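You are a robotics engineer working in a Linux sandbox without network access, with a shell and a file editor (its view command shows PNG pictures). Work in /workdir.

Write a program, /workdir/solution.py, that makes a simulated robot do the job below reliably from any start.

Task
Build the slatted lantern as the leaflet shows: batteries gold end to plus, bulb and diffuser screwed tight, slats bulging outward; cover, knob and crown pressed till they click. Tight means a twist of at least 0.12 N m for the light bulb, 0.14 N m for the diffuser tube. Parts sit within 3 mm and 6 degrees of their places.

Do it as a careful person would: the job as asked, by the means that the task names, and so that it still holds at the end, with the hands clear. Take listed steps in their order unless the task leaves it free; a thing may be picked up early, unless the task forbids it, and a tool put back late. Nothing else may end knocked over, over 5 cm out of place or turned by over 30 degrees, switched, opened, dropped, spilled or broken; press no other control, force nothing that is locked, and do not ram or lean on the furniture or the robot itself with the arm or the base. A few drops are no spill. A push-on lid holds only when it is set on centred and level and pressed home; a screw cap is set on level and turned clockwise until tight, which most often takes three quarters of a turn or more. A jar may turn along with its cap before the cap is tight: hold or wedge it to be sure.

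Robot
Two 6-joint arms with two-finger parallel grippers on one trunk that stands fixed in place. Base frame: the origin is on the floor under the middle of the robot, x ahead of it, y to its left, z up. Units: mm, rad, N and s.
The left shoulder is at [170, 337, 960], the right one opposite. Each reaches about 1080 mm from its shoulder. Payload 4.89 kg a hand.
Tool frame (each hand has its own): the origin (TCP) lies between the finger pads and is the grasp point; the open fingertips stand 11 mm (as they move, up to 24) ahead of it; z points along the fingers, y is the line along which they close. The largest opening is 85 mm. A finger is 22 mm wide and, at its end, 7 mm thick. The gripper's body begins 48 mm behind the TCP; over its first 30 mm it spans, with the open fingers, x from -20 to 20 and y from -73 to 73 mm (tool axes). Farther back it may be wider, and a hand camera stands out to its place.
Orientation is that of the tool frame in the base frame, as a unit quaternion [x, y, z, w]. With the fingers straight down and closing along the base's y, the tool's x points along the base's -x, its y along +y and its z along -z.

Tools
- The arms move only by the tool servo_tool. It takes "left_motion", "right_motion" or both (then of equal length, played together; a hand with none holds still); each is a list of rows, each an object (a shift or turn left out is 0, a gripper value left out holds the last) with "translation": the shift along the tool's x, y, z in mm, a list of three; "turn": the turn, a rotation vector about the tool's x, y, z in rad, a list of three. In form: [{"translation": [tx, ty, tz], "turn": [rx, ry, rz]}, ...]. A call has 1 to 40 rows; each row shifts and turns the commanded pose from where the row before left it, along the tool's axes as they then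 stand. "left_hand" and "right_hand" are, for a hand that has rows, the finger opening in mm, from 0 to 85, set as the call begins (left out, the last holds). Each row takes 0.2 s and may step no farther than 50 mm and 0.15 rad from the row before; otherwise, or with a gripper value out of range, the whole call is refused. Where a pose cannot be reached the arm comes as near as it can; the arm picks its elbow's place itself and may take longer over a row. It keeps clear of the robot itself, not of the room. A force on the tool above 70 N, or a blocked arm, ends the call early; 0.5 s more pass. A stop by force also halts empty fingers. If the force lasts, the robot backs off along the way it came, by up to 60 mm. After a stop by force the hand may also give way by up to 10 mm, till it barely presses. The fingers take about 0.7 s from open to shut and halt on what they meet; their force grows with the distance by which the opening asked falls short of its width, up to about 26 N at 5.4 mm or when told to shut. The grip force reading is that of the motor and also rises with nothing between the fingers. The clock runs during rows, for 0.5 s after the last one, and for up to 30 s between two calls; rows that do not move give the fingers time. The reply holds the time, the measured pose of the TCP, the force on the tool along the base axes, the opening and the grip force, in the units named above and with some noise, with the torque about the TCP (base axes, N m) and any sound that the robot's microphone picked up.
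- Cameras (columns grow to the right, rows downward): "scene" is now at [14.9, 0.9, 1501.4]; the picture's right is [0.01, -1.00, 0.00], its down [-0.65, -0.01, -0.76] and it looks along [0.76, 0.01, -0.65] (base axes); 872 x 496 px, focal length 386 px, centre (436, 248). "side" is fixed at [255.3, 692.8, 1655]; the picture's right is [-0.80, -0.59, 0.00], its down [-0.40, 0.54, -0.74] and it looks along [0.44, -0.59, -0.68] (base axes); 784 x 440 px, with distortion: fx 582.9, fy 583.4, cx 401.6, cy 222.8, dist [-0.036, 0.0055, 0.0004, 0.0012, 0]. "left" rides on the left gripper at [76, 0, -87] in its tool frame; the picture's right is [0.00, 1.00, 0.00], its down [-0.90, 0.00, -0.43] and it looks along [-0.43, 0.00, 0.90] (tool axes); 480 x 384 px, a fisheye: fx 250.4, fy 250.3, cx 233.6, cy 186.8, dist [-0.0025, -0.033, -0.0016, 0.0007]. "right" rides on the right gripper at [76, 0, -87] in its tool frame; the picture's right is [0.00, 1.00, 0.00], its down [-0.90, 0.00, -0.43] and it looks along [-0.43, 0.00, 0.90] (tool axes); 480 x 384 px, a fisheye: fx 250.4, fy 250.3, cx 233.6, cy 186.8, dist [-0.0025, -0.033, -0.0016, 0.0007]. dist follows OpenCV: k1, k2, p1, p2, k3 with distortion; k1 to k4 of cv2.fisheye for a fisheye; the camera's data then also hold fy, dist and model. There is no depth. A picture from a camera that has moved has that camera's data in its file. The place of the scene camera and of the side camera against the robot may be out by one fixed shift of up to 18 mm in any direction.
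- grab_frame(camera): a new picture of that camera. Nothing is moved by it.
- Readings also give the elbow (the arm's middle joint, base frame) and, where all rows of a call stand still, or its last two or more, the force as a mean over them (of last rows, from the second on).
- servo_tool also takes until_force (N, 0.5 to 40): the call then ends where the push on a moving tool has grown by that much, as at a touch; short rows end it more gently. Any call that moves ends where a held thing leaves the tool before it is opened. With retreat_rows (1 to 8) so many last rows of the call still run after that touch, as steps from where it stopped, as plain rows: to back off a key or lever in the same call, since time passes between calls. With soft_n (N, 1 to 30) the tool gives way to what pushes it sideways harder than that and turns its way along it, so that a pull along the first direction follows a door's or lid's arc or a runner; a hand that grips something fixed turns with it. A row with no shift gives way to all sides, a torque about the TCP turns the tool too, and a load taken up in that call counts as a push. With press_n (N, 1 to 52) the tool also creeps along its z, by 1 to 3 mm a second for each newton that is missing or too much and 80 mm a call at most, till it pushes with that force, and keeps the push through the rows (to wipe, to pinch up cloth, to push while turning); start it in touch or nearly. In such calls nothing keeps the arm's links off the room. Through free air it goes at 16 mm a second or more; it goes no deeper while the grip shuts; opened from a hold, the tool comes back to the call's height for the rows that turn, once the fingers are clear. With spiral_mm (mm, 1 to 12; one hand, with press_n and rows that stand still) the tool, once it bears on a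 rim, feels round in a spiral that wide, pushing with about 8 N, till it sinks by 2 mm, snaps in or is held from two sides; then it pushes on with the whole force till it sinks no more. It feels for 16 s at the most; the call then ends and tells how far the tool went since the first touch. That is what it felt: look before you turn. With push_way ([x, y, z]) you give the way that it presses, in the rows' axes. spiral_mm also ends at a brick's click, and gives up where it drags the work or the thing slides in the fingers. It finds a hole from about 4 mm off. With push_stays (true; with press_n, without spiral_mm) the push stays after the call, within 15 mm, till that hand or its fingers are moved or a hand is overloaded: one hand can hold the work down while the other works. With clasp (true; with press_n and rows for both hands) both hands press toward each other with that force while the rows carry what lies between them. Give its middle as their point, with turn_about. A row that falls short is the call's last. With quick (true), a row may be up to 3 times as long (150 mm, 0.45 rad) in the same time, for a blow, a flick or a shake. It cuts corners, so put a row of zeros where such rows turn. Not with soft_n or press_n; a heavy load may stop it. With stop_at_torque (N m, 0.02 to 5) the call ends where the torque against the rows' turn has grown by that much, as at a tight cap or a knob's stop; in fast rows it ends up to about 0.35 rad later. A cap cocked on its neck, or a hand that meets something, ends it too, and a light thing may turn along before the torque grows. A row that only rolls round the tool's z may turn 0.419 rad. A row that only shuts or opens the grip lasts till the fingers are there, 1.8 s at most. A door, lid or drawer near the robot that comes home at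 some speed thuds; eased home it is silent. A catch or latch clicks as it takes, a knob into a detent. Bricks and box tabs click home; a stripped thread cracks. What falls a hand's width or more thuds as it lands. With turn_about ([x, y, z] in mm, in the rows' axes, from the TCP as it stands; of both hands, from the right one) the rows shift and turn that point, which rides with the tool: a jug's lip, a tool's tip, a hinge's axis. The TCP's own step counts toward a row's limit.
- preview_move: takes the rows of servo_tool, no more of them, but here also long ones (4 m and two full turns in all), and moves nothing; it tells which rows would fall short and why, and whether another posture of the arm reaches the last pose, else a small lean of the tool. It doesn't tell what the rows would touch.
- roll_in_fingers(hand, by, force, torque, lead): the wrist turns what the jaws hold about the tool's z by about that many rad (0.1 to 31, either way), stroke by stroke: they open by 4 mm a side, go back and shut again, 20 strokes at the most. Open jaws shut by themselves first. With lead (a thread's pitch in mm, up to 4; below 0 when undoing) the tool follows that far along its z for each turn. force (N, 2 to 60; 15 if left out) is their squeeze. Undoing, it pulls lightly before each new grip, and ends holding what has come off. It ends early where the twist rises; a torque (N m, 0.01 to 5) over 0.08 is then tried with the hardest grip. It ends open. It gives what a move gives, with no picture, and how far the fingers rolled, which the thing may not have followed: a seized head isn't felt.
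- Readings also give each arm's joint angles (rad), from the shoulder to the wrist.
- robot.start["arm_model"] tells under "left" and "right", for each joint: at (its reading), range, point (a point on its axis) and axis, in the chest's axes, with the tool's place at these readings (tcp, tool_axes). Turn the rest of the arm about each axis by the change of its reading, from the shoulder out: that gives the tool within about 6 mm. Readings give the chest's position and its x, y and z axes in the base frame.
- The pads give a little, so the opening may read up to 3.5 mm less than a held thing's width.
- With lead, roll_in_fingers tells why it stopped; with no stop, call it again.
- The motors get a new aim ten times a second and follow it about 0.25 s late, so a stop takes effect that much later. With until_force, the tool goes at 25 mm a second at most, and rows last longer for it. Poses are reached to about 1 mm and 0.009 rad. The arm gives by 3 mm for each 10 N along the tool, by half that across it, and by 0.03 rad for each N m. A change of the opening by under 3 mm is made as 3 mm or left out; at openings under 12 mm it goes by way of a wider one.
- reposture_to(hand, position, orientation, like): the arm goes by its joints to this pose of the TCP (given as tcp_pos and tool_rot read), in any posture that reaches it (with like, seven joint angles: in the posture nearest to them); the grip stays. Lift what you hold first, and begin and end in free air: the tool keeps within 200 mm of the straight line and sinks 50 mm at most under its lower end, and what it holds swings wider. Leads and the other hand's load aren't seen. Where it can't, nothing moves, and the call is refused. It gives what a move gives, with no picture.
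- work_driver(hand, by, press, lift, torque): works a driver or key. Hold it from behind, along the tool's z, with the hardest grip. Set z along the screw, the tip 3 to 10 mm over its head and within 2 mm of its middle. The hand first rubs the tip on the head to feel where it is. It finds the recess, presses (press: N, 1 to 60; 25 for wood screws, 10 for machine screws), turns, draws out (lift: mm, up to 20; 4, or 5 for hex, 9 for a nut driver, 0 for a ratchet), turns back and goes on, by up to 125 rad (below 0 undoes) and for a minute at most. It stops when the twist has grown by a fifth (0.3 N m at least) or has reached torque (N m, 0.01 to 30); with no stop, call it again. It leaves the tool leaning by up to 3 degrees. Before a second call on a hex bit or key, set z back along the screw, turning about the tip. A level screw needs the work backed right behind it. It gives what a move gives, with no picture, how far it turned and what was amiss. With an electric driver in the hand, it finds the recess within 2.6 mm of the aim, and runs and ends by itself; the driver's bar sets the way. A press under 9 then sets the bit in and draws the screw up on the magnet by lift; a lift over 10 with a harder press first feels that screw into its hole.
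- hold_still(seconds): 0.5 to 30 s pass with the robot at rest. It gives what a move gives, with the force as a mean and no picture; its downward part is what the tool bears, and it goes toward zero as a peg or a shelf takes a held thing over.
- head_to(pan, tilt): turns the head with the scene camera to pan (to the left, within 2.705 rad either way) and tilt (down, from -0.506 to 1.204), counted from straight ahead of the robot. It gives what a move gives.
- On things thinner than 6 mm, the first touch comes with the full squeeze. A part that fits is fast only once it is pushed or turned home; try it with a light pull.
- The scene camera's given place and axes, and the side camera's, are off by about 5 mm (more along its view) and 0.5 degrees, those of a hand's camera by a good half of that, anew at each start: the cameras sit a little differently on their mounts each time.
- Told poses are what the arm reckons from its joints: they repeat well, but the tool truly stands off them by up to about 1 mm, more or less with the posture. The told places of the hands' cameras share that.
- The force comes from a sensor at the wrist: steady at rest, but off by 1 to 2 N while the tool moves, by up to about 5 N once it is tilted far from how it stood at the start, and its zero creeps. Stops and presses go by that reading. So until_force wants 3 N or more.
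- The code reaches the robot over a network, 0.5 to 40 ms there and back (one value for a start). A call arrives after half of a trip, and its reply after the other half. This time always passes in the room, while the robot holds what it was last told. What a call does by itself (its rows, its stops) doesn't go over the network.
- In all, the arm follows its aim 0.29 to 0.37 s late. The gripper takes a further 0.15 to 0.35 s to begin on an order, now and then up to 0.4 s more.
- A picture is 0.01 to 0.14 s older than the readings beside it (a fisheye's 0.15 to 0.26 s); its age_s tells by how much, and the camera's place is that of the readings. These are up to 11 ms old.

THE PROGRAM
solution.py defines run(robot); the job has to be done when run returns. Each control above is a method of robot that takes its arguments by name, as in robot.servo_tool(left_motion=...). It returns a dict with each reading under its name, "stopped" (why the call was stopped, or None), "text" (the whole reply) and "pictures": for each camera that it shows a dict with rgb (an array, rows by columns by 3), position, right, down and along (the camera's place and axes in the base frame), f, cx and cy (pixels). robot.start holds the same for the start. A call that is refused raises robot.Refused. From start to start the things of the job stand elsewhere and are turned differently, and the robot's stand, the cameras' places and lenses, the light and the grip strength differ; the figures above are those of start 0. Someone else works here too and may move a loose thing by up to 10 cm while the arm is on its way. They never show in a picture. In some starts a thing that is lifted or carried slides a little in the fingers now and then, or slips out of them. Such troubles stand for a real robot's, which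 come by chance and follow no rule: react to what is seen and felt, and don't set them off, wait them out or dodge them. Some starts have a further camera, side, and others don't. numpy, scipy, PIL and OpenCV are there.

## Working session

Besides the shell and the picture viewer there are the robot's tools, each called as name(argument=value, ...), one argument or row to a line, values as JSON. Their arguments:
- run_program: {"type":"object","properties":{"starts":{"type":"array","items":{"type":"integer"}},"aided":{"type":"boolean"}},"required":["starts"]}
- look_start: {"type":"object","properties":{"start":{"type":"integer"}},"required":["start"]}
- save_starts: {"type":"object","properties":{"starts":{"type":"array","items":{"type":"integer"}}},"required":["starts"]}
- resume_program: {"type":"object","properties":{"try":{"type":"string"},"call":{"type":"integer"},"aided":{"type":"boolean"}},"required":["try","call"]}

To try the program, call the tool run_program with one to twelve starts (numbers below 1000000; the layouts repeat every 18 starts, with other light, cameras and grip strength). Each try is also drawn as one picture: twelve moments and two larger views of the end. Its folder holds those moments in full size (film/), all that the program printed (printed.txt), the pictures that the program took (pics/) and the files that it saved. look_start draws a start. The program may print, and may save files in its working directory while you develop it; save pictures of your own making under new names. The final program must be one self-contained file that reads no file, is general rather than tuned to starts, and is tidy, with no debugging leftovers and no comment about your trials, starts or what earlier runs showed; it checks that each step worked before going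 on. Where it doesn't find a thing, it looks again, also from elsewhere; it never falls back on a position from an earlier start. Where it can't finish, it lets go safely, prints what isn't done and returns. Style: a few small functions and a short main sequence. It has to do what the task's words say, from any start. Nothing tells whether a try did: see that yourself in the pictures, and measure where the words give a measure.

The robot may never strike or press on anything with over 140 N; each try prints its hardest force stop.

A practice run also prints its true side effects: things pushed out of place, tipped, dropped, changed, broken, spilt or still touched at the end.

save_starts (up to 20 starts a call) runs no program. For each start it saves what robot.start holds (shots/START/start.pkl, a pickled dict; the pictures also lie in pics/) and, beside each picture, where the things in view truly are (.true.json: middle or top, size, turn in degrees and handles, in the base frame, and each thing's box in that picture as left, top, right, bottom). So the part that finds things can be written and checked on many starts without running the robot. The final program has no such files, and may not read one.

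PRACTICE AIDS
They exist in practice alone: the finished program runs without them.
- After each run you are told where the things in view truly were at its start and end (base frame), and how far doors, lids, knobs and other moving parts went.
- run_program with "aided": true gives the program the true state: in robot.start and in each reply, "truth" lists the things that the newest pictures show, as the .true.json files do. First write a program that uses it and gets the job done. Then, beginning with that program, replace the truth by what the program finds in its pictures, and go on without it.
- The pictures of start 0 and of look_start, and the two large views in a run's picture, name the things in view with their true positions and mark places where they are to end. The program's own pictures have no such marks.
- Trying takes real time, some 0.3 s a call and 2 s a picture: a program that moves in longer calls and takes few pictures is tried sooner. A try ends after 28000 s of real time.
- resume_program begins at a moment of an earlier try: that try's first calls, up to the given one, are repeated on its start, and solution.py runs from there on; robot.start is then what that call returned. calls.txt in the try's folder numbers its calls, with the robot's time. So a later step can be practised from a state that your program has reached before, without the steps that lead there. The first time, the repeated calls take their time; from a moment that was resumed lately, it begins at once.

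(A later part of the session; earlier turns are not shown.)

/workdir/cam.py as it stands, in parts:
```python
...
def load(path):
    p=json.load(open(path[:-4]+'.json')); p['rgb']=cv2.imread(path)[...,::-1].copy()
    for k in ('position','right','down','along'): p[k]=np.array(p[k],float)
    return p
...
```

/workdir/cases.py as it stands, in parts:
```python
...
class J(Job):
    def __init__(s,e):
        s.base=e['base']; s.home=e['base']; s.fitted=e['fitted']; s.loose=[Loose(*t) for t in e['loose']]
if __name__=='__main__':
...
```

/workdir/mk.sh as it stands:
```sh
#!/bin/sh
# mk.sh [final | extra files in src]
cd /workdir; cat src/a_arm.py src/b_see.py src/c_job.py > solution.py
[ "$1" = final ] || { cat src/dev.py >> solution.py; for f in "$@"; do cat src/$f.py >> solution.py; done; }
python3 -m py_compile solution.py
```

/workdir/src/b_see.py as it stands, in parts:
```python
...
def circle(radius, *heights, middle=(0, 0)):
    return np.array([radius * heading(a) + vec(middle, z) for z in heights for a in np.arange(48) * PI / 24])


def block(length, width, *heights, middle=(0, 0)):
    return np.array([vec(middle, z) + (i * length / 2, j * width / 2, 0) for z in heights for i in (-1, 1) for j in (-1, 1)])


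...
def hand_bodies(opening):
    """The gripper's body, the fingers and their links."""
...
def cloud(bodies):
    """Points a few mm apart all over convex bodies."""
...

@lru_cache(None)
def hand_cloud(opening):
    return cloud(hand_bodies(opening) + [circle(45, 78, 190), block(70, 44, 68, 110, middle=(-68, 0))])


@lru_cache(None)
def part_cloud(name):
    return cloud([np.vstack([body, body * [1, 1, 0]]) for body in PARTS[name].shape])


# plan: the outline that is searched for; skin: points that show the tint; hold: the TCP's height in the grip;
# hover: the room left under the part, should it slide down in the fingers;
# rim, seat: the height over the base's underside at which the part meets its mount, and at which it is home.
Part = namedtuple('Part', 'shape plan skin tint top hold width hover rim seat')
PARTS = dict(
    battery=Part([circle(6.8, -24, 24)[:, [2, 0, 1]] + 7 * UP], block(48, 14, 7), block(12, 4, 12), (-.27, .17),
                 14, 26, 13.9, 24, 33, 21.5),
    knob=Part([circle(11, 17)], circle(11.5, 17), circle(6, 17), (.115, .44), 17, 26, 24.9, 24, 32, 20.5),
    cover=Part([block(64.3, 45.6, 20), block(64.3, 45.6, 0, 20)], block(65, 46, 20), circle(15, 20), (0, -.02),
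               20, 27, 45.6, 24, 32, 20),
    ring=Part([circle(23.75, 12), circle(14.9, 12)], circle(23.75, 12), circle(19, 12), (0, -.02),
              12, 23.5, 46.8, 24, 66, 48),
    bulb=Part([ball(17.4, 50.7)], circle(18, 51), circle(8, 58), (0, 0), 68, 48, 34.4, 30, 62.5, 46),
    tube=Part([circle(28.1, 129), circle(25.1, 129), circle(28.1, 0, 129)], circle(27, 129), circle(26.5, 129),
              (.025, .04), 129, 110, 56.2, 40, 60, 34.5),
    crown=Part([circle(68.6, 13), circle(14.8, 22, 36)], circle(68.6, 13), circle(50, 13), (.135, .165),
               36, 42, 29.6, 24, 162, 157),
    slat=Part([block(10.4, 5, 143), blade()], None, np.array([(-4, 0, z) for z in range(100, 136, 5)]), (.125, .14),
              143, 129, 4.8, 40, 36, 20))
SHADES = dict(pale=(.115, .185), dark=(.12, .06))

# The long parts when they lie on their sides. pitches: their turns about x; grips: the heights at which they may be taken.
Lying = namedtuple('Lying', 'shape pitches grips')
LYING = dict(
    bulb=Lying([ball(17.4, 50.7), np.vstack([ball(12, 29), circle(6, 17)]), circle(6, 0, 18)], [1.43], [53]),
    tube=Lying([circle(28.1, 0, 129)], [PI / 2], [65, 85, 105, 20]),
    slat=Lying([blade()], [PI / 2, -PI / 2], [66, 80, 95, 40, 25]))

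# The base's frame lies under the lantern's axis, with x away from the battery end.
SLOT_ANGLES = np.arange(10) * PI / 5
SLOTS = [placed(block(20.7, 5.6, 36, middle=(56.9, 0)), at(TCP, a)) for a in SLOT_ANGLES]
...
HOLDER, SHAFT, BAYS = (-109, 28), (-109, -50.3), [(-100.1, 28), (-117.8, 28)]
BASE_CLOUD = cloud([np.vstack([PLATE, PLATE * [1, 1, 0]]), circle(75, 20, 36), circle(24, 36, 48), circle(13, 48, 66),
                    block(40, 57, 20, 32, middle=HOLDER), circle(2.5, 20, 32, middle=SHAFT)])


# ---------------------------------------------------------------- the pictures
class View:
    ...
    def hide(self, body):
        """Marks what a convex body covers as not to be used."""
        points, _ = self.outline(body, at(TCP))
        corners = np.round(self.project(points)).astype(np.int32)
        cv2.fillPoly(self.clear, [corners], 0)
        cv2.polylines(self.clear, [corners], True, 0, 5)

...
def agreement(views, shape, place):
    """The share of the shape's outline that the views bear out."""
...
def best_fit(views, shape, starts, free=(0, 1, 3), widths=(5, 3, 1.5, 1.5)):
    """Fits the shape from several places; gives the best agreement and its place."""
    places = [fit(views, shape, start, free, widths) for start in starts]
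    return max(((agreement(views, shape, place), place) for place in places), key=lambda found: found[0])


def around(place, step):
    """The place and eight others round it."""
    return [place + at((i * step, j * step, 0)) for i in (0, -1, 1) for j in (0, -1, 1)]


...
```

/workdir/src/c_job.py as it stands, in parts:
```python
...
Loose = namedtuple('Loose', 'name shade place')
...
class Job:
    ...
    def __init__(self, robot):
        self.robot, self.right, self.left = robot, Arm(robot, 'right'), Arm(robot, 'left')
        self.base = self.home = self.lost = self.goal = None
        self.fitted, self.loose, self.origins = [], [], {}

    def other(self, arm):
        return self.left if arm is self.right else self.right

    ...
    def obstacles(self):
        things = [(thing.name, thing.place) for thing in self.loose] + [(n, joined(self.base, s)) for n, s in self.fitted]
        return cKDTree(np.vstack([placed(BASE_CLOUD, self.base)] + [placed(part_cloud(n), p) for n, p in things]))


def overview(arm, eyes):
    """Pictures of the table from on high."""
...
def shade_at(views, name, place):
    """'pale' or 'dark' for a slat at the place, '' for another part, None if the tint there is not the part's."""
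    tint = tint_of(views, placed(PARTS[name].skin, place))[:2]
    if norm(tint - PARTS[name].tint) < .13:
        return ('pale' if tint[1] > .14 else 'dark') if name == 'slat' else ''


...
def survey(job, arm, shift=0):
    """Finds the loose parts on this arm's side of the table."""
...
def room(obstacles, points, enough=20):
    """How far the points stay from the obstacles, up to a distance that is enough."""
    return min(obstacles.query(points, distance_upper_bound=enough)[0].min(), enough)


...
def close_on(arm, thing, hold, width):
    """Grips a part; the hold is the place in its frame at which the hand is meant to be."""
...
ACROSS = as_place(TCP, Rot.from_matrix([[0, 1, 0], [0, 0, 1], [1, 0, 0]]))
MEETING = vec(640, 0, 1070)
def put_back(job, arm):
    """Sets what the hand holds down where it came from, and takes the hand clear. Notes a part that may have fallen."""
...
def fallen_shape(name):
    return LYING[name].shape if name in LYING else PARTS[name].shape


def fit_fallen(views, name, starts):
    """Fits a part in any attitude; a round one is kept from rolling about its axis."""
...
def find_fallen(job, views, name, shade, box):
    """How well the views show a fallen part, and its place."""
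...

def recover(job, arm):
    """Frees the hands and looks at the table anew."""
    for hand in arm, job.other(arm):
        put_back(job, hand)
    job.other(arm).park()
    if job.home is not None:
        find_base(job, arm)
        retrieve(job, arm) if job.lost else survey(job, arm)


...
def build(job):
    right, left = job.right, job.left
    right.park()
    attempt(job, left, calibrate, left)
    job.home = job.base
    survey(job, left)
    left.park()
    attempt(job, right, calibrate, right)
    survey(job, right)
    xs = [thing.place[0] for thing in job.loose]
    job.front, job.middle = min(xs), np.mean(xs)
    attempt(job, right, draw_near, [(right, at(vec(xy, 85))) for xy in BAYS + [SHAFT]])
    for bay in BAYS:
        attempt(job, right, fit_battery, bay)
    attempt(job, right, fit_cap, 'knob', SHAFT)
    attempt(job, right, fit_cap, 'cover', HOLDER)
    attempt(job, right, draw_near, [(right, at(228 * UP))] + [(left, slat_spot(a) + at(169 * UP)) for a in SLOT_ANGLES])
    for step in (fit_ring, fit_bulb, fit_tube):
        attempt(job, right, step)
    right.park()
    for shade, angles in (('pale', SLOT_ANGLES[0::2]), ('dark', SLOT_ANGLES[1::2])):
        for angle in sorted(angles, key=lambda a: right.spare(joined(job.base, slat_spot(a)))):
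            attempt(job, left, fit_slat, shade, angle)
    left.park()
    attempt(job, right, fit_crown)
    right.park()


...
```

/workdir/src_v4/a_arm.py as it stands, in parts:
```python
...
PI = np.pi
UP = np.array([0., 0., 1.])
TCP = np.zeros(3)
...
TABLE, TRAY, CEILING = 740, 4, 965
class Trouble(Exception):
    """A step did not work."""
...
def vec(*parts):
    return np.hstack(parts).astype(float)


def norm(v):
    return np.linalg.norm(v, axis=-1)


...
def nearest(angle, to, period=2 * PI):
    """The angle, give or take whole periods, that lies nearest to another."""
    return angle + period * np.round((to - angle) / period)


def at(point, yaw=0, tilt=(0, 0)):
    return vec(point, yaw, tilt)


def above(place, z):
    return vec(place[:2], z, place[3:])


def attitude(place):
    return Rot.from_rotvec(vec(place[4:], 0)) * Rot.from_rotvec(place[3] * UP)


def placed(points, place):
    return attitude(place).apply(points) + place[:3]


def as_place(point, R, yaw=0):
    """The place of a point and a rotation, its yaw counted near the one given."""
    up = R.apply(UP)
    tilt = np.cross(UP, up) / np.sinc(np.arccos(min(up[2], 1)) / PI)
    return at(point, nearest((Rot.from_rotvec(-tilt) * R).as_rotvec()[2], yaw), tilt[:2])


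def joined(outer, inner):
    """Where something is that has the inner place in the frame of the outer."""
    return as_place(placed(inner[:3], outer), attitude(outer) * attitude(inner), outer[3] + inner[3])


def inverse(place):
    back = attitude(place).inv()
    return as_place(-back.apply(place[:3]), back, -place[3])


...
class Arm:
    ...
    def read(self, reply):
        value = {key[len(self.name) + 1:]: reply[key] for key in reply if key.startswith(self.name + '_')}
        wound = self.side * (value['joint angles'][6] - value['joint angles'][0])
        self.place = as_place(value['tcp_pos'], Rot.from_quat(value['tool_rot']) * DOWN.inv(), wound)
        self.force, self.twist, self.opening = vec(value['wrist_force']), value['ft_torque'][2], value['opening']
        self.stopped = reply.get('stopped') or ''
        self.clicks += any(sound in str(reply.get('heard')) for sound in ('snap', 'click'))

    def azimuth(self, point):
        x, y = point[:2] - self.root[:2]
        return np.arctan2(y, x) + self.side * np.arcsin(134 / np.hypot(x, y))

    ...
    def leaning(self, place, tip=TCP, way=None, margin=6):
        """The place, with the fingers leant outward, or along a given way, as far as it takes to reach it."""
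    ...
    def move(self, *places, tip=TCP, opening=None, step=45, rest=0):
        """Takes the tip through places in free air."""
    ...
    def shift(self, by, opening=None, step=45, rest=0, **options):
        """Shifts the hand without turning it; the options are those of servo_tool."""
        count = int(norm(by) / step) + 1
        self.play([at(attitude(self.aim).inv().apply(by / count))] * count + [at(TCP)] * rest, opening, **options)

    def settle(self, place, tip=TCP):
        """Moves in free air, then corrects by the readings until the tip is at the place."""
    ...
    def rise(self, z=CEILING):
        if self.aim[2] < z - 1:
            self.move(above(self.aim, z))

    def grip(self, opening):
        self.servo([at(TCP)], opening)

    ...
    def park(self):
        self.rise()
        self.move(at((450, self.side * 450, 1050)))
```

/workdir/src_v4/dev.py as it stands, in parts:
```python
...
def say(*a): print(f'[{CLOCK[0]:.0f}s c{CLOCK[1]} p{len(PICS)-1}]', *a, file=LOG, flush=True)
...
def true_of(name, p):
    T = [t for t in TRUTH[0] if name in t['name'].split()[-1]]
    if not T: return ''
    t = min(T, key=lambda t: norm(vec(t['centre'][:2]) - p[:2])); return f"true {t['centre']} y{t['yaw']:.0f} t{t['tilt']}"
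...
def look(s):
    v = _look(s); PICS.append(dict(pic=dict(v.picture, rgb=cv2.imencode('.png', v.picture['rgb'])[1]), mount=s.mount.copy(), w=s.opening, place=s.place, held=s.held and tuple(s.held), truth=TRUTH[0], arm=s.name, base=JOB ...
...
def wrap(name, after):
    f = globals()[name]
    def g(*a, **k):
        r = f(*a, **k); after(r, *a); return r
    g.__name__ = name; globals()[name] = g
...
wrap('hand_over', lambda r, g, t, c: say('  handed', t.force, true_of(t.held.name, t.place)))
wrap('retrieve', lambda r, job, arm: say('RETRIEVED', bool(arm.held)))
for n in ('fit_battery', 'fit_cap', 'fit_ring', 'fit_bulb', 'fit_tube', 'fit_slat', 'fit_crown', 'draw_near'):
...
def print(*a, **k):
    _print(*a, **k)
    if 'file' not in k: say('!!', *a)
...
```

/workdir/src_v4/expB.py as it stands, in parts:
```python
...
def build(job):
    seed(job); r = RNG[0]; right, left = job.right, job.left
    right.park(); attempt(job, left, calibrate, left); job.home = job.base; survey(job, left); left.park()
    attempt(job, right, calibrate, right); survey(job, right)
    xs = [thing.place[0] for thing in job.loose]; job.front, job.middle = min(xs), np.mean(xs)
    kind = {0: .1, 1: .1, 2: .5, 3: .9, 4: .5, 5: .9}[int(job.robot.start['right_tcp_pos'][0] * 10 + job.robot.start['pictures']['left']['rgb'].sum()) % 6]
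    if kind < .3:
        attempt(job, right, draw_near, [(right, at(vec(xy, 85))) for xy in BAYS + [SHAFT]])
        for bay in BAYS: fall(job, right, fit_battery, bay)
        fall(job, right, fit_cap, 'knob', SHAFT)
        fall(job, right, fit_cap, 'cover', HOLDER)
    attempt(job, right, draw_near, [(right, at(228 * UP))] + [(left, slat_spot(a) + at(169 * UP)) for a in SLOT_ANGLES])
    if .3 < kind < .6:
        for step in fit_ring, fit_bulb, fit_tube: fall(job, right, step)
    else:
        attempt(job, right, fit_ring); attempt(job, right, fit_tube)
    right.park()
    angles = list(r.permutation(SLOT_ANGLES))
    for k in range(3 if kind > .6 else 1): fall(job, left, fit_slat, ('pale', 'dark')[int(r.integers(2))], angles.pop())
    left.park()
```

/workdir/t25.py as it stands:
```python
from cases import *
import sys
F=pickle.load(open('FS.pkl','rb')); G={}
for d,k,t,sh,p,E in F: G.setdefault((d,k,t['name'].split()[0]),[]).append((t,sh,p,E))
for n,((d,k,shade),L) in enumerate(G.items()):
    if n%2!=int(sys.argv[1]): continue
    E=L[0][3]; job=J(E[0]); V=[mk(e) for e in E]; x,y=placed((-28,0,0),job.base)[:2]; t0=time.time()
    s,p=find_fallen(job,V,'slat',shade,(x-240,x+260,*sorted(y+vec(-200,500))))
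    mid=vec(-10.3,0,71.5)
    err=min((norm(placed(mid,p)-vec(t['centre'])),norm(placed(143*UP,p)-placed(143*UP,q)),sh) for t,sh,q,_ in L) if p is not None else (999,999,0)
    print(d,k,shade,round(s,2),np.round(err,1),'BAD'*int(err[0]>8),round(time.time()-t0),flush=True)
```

```bash
cd /workdir && python3 - <<'E'
s=open('src/c_job.py').read()
a=s.index('@lru_cache(None)\ndef across'); b=s.index('def recover(')
new='''@lru_cache(None)
def across(name, z, spin, turn):
    """The hold across a long part at a height, and the width there. Unturned, the camera is toward its foot."""
    hold = joined(joined(at(z * UP, spin), ACROSS), at(TCP, turn))
    x, y, _ = placed(cloud(LYING[name].shape), inverse(hold)).T
    low, high = y[abs(x) < 10].min(), y[abs(x) < 10].max()
    return joined(hold, at((0, (low + high) / 2, 10))), high - low


def holds(name):
    """The holds by which a fallen part can be taken, each with the width there."""
    part = PARTS[name]
    if name in LYING:
        spins = (0, PI) if name == 'slat' else (0, .3, -.3)
        return [across(name, z, spin, turn) for z in LYING[name].grips for spin in spins for turn in (0, PI)]
    if len(part.plan) > 4:
        return [(at(part.hold * UP, turn), part.width) for turn in np.arange(12) * PI / 6]
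    ways = (0, part.width, (0, 10, -10, 20, -20)), (PI / 2, np.ptp(part.plan[:, 0]), (0, 6, -6))
    return [(joined(at(TCP, turn + quarter), at((x, 0, part.hold))), width)
            for quarter, width, shifts in ways for x in shifts for turn in (0, PI)]


def reaching(arm, place, hold):
    return arm.leaning(arm.wound(joined(place, hold)), margin=14)


def best_hold(job, arm, name, place, tried):
    """The hold that leaves the hand most room; holds near those tried come last."""
    obstacles, ranked = job.obstacles(), []
    for rank, (hold, width) in enumerate(holds(name)):
        with suppress(Trouble):
            hand, points = reaching(arm, place, hold), hand_cloud(round(width) + 10)
            wound, lifts = abs(hand[3] - arm.azimuth(hand)), (45, 14 if name in LYING else 6, 5)
            way, near, deep = (room(obstacles, placed(points + lift * UP, hand), 7) for lift in lifts)
            if norm(hand[4:]) < .8 and wound < 2.95 and min(way, near) > 2:
                again = sum(norm((hold - other)[:4]) < 1 or norm((hold - other)[:3]) < 3 and name in LYING for other in tried)
                ranked.append((min(way, near) + .3 * deep - 8 * norm(hand[4:]) ** 2 - .02 * rank - 4 * again, hold, width))
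    if not ranked:
        raise Trouble(f'there is no room to grip the fallen {name}')
    return max(ranked, key=lambda choice: choice[0])[1:]


def look_closer(arm, views, name, place, hand):
    """Takes the hand to near a fallen part and adds two views on the way; gives the part's place."""
    near = hand + at(attitude(hand).apply(50 * UP))
    arm.rise(1000)
    arm.move(above(near + at(attitude(hand).apply((0, 60, 0))), 1000), rest=3)
    views.append(arm.look())
    arm.move(above(near + at(attitude(hand).apply(40 * UP)), 1000))
    arm.settle(near)
    views.append(arm.look())
    flipped = [joined(place, at(z * UP, 0, (PI, 0))) for z in (132, 143) if name == 'slat']
    place = fit_fallen(views[-4:], name, around(place, 3) + flipped)[1]
    if agreement(views[-2:], fallen_shape(name), place) < .42:
        raise Trouble(f'the {name} is not where it was seen')
    return place


def grab(job, arm, views, thing):
    """Grips a part that lies anyhow, trying one hold after another."""
    (name, shade, place), tried = thing, []
    for _ in range(6):
        hold, width = best_hold(job, arm, name, place, tried)
        planned = reaching(arm, place, hold)
        arm.rise(1000)
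        arm.grip(width + 10)
        place = look_closer(arm, views, name, place, planned)
        hand = reaching(arm, place, hold)
        if norm((hand - planned)[:3]) > 8 or norm((hand - planned)[3:]) > .3:
            continue
        back = attitude(hand).apply(UP)
        arm.settle(hand + at(40 * back))
        arm.shift(-40 * back, step=1.5, rest=1, until_force=4)
        with suppress(Trouble):
            return close_on(arm, Loose(name, shade, place), hold, width)
        arm.grip(width + 10)
        arm.shift(60 * back, step=8)
        views, tried = [], tried + [hold]
    raise Trouble(f'the fallen {name} cannot be gripped')


def hand_over(giver, taker, choices):
    """Passes the held part on in the air, by the hold that keeps the hands apart and twists the wrists least."""
    name, shade, _, spot = giver.held
    own = cKDTree(placed(hand_cloud(round(giver.opening)), inverse(spot)))

    def giving(hold):
        backs = attitude(spot).inv().apply(UP), attitude(hold).apply(UP)
        R = Rot.align_vectors([(0, giver.side, 1), (0, taker.side, 1)], backs)[0]
        return giver.wound(joined(as_place(MEETING - R.apply(hold[:3]), R), inverse(spot)))

    hold, width = max(choices, key=lambda choice: room(own, placed(hand_cloud(60), choice[0])) - 9 * abs(giving(choice[0])[3]))
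    giver.settle(giving(hold))
    place = joined(giver.place, spot)
    hand = taker.wound(joined(place, hold))
    back = attitude(hand).apply(UP)
    taker.move(hand + at(150 * back), opening=min(width + 24, 85))
    taker.settle(hand + at(60 * back))
    taker.shift(-60 * back, step=4, rest=1, until_force=8)
    close_on(taker, Loose(name, shade, place), hold, width)
    giver.held, taker.held = None, taker.held._replace(origin=joined(at((700, taker.side * 330, TABLE + 30)), taker.held.spot))
    giver.grip(min(giver.opening + 20, 85))
    giver.shift(attitude(giver.aim).apply(170 * UP), step=15)
    return hold


def measure_held(arm, helper, hold):
    """Shows the held part's side to the other hand's camera, to learn how it sits in the fingers."""
    name, shade, _, spot = arm.held
    arm.settle(at(arm.aim[:3], 0, arm.aim[4:]))
    view = helper.look()
    for body in hand_bodies(arm.opening):
        view.hide(placed(body, arm.place))
    starts = [joined(arm.place, joined(at((x, 0, 0), 0, (0, lean)), spot)) for x in (0, 4, -4) for lean in (0, .07, -.07, .14, -.14)]
    share, place = fit_fallen([view], name, starts)
    if share > .5:
        close_on(arm, Loose(name, shade, place), hold, PARTS[name].width)


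def set_upright(job, arm):
    """Changes the hold across a long part for the usual one, with the help of the other hand."""
    name, helper, hold = arm.held.name, job.other(arm), inverse(arm.held.spot)
    ahead, _, back = attitude(hold).as_matrix().T
    spin, turn = np.arctan2(-back[0], back[1]), PI * (ahead[2] < 0)
    spin = nearest(0, spin, PI) if name == 'slat' else spin
    z = hold[2] + (45 if hold[2] < 45 else -44)
    arm.move(above(arm.aim, MEETING[2]), step=10)
    hand_over(arm, helper, [across(name, z, spin + k * PI / 2, turn) for k in (-1, 1)])
    turns = [0] if name == 'slat' else [spin, spin + PI]
    measure_held(arm, helper, hand_over(helper, arm, [(at(PARTS[name].hold * UP, a), PARTS[name].width) for a in turns]))
    helper.park()
    arm.move(at(MEETING))


def find_standing(job, views, name, shade):
    """How well the views show the lost part standing where it came from or was to go, and its place."""
    found = [(0, None)]
    for seat in [job.origins[name]] + ([] if job.goal is None else [joined(job.base, job.goal)]):
        share, place = best_fit(views, PARTS[name].shape, [seat], (0, 1, 2, 4), (3, 2, 1.5))
        if place[2] > seat[2] - 4 and shade_at(views, name, place) == shade:
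            found.append((share, place))
    return max(found, key=lambda hit: hit[0])


def retrieve(job, arm):
    """Looks for the lost part. A long one ends upright in the hand, a flat one where it came from."""
    (name, shade), (x, y) = job.lost, placed((-28, 0, 0), job.base)[:2]
    eyes = (-200, 260), (-200, 60), (-80, 0), (-80, 200)
    views = overview(arm, [(x + ahead, y + arm.side * aside) for ahead, aside in eyes])
    share, place = find_fallen(job, views, name, shade, (x - 240, x + 260, *sorted(y + arm.side * vec(-200, 500))))
    standing, seat = find_standing(job, views, name, shade)
    if standing > np.clip(share, .5, .66 if name in LYING else 1):
        job.loose.append(Loose(name, shade, seat))
    elif share > (.75 if name == 'tube' else .48):
        grab(job, arm, views, Loose(name, shade, place))
        if name in LYING:
            set_upright(job, arm)
        arm.held = arm.held._replace(origin=job.origins[name])
        if name not in LYING:
            put_back(job, arm)
            job.loose.append(Loose(name, shade, job.origins[name]))
    else:
        survey(job, arm)
    job.lost = job.goal = None


'''
s=s[:a]+new+s[b:]
s=s.replace("""        self.fitted, self.loose, self.origins = [], [], {}
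""","""        self.fitted, self.loose, self.rack, self.origins = [], [], [], {}
""")
s=s.replace("cKDTree(np.vstack([placed(BASE_CLOUD, self.base)] + [placed(part_cloud(n), p) for n, p in things]))",
"cKDTree(np.vstack([placed(BASE_CLOUD, self.base), *self.rack] + [placed(part_cloud(n), p) for n, p in things]))")
s=s.replace("""    survey(job, left)
    left.park()
""","""    survey(job, left)
    job.rack = [placed(POCKET_CLOUD, at(*np.split(thing.place[:4], [3]))) for thing in job.loose]
    left.park()
""").replace("at(*np.split(thing.place[:4], [3]))","thing.place")
open('src/c_job.py','w').write(s)
s=open('src/b_see.py').read()
s=s.replace("[66, 80, 95, 40, 25]","[66, 80, 53, 95, 110, 25]")
s=s.replace("""circle(2.5, 20, 32, middle=SHAFT)])
""","""circle(2.5, 20, 32, middle=SHAFT)])
POCKET_CLOUD = cloud([block(32, 40, 0, 16, middle=(-5, 0))])
""")
open('src/b_see.py','w').write(s)
s=open('src/dev.py').read()
s=s.replace("wrap('retrieve'","""wrap('find_standing', lambda r, *a: say('  standing', round(r[0], 2)))
wrap('look_closer', lambda r, arm, views, name, place, hand: say('  closer', r, 'moved', (r - place)[:3], round(agreement(views[-2:], fallen_shape(name), r), 2)))
wrap('measure_held', lambda r, arm, *a: say('  held spot', arm.held.spot, true_of(arm.held.name, arm.place)))
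wrap('retrieve'""")
open('src/dev.py','w').write(s)
s=open('cases.py').read()
s=s.replace("s.base=e['base'];","s.rack=[placed(POCKET_CLOUD,t[2]) for t in e['loose'] if t[0]=='slat']; s.base=e['base'];")
open('cases.py','w').write(s)
E
python3 - <<'E'
import json,glob
for f in glob.glob('/workdir/shots/1/pics/*scene*.true.json')+glob.glob('/workdir/shots/1/*scene*.true.json'):
    T=json.load(open(f)); T=T if isinstance(T,list) else T.get('things',T)
    for t in T:
        if 'slat' in t['name'] or 'tray' in t['name'] or 'rack' in t['name']: print(t['name'],t.get('centre'),t.get('size'),t.get('yaw'))
E
OMP_NUM_THREADS=1 python3 t19.py 0 7 8 24 5 42 25 26
```

```text
pale slat [779.0, 277.0, 816.0] [32.0, 5.0, 143.0] 180.0
dark slat [779.0, 147.0, 816.0] [32.0, 5.0, 143.0] -180.0
pale slat [779.0, 235.0, 816.0] [32.0, 5.0, 143.0] -180.0
dark slat [779.0, 103.0, 816.0] [32.0, 5.0, 143.0] -180.0
pale slat [779.0, 191.0, 816.0] [32.0, 5.0, 143.0] -180.0
dark slat [679.0, 277.0, 816.0] [32.0, 5.0, 143.0] 180.0
pale slat [679.0, 189.0, 816.0] [32.0, 5.0, 143.0] 180.0
dark slat [679.0, 235.0, 816.0] [32.0, 5.0, 143.0] -180.0
pale slat [679.0, 103.0, 816.0] [32.0, 5.0, 143.0] -180.0
dark slat [679.0, 145.0, 816.0] [32.0, 5.0, 143.0] 180.0
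0 battery
   close right [ 0.  0. 26.] 48 hand [764.    12.81 788.82   0.2   -0.04  -0.01]
  -> None [ 780.  -300.   965.    -1.6    0.     0. ] 182 0 5
7 knob
   close right [ 0.  0. 26.] 25 hand [ 663.37 -165.18  765.45   -0.      0.06   -0.19]
  -> None [ 780. -300.  965.   -0.   -0.   -0.] 149 0 4
8 cover
   close right [ 0.  0. 27.] 65 hand [931.73 -72.03 783.84  -1.42   0.47  -0.67]
  -> None [ 780.  -300.   965.    -1.6    0.     0. ] 201 0 13
24 ring
   close right [ 0.  0. 24.] 47 hand [ 795.88 -187.73  767.93   -0.      0.02    0.01]
  -> None [ 780. -300.  965.   -0.   -0.    0.] 145 0 10
5 slat
   close left [-9. 10. 25.] 28 hand [885.44 194.52 770.5    1.81   0.08   0.18]
   close right [10.  0. 70.] 5 hand [ 640.      0.   1070.      0.01    0.79    0.  ]
   close left [  0.   0. 129.] 5 hand [ 640.      0.   1070.     -1.57   -0.79    0.  ]
  -> [  -0.    0. -129.    0.    0.    0.] [ 640.    0. 1070.    0.   -0.   -0.] 201 72 12
42 slat
   close left [-10.  10.  66.] 31 hand [945.61 102.12 753.57  -1.12  -0.1   -0.1 ]
   close right [-10.   0.  22.] 5 hand [ 640.      0.   1070.     -0.17    0.79    0.  ]
   close left [  0.   0. 129.] 5 hand [ 640.      0.   1070.      1.57   -0.79   -0.  ]
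  -> [  -0.    0. -129.    0.    0.    0.] [ 640.   -0. 1070.   -0.    0.   -0.] 195 72 12
25 bulb
   close right [-0. 10. 53.] 35 hand [ 854.79 -108.01  768.91    0.68    0.07   -0.1 ]
   close left [10. -0.  9.] 13 hand [ 640.     -0.   1070.      0.     -0.79    0.  ]
   close right [ 0.  0. 48.] 34 hand [ 640.      0.   1070.     -1.57    0.79   -0.  ]
  -> [ -0.     0.   -48.    -3.14   0.    -0.  ] [ 640.    0. 1070.   -0.   -0.   -0.] 187 71 14
26 tube
   close right [ 3. 10. 65.] 56 hand [ 948.19 -100.2   786.99   -1.59   -0.03   -0.17]
   close left [10. -3. 21.] 56 hand [ 640.     -0.   1070.     -0.11   -0.79    0.  ]
   close right [  0.   0. 110.] 56 hand [ 640.      0.   1070.      1.57    0.79   -0.  ]
  -> [  -0.     0.  -110.     0.3    0.    -0. ] [ 640.   -0. 1070.    0.    0.   -0.] 201 70 16
```

```bash
cd /workdir && sed -i 's/{0: .1, 1: .1, 2: .5, 3: .9, 4: .5, 5: .9}/{0: .1, 1: .9, 2: .5, 3: .9, 4: .5, 5: .9}/' src/expB.py && ./mk.sh drop expB
```

```text
(no output)
```

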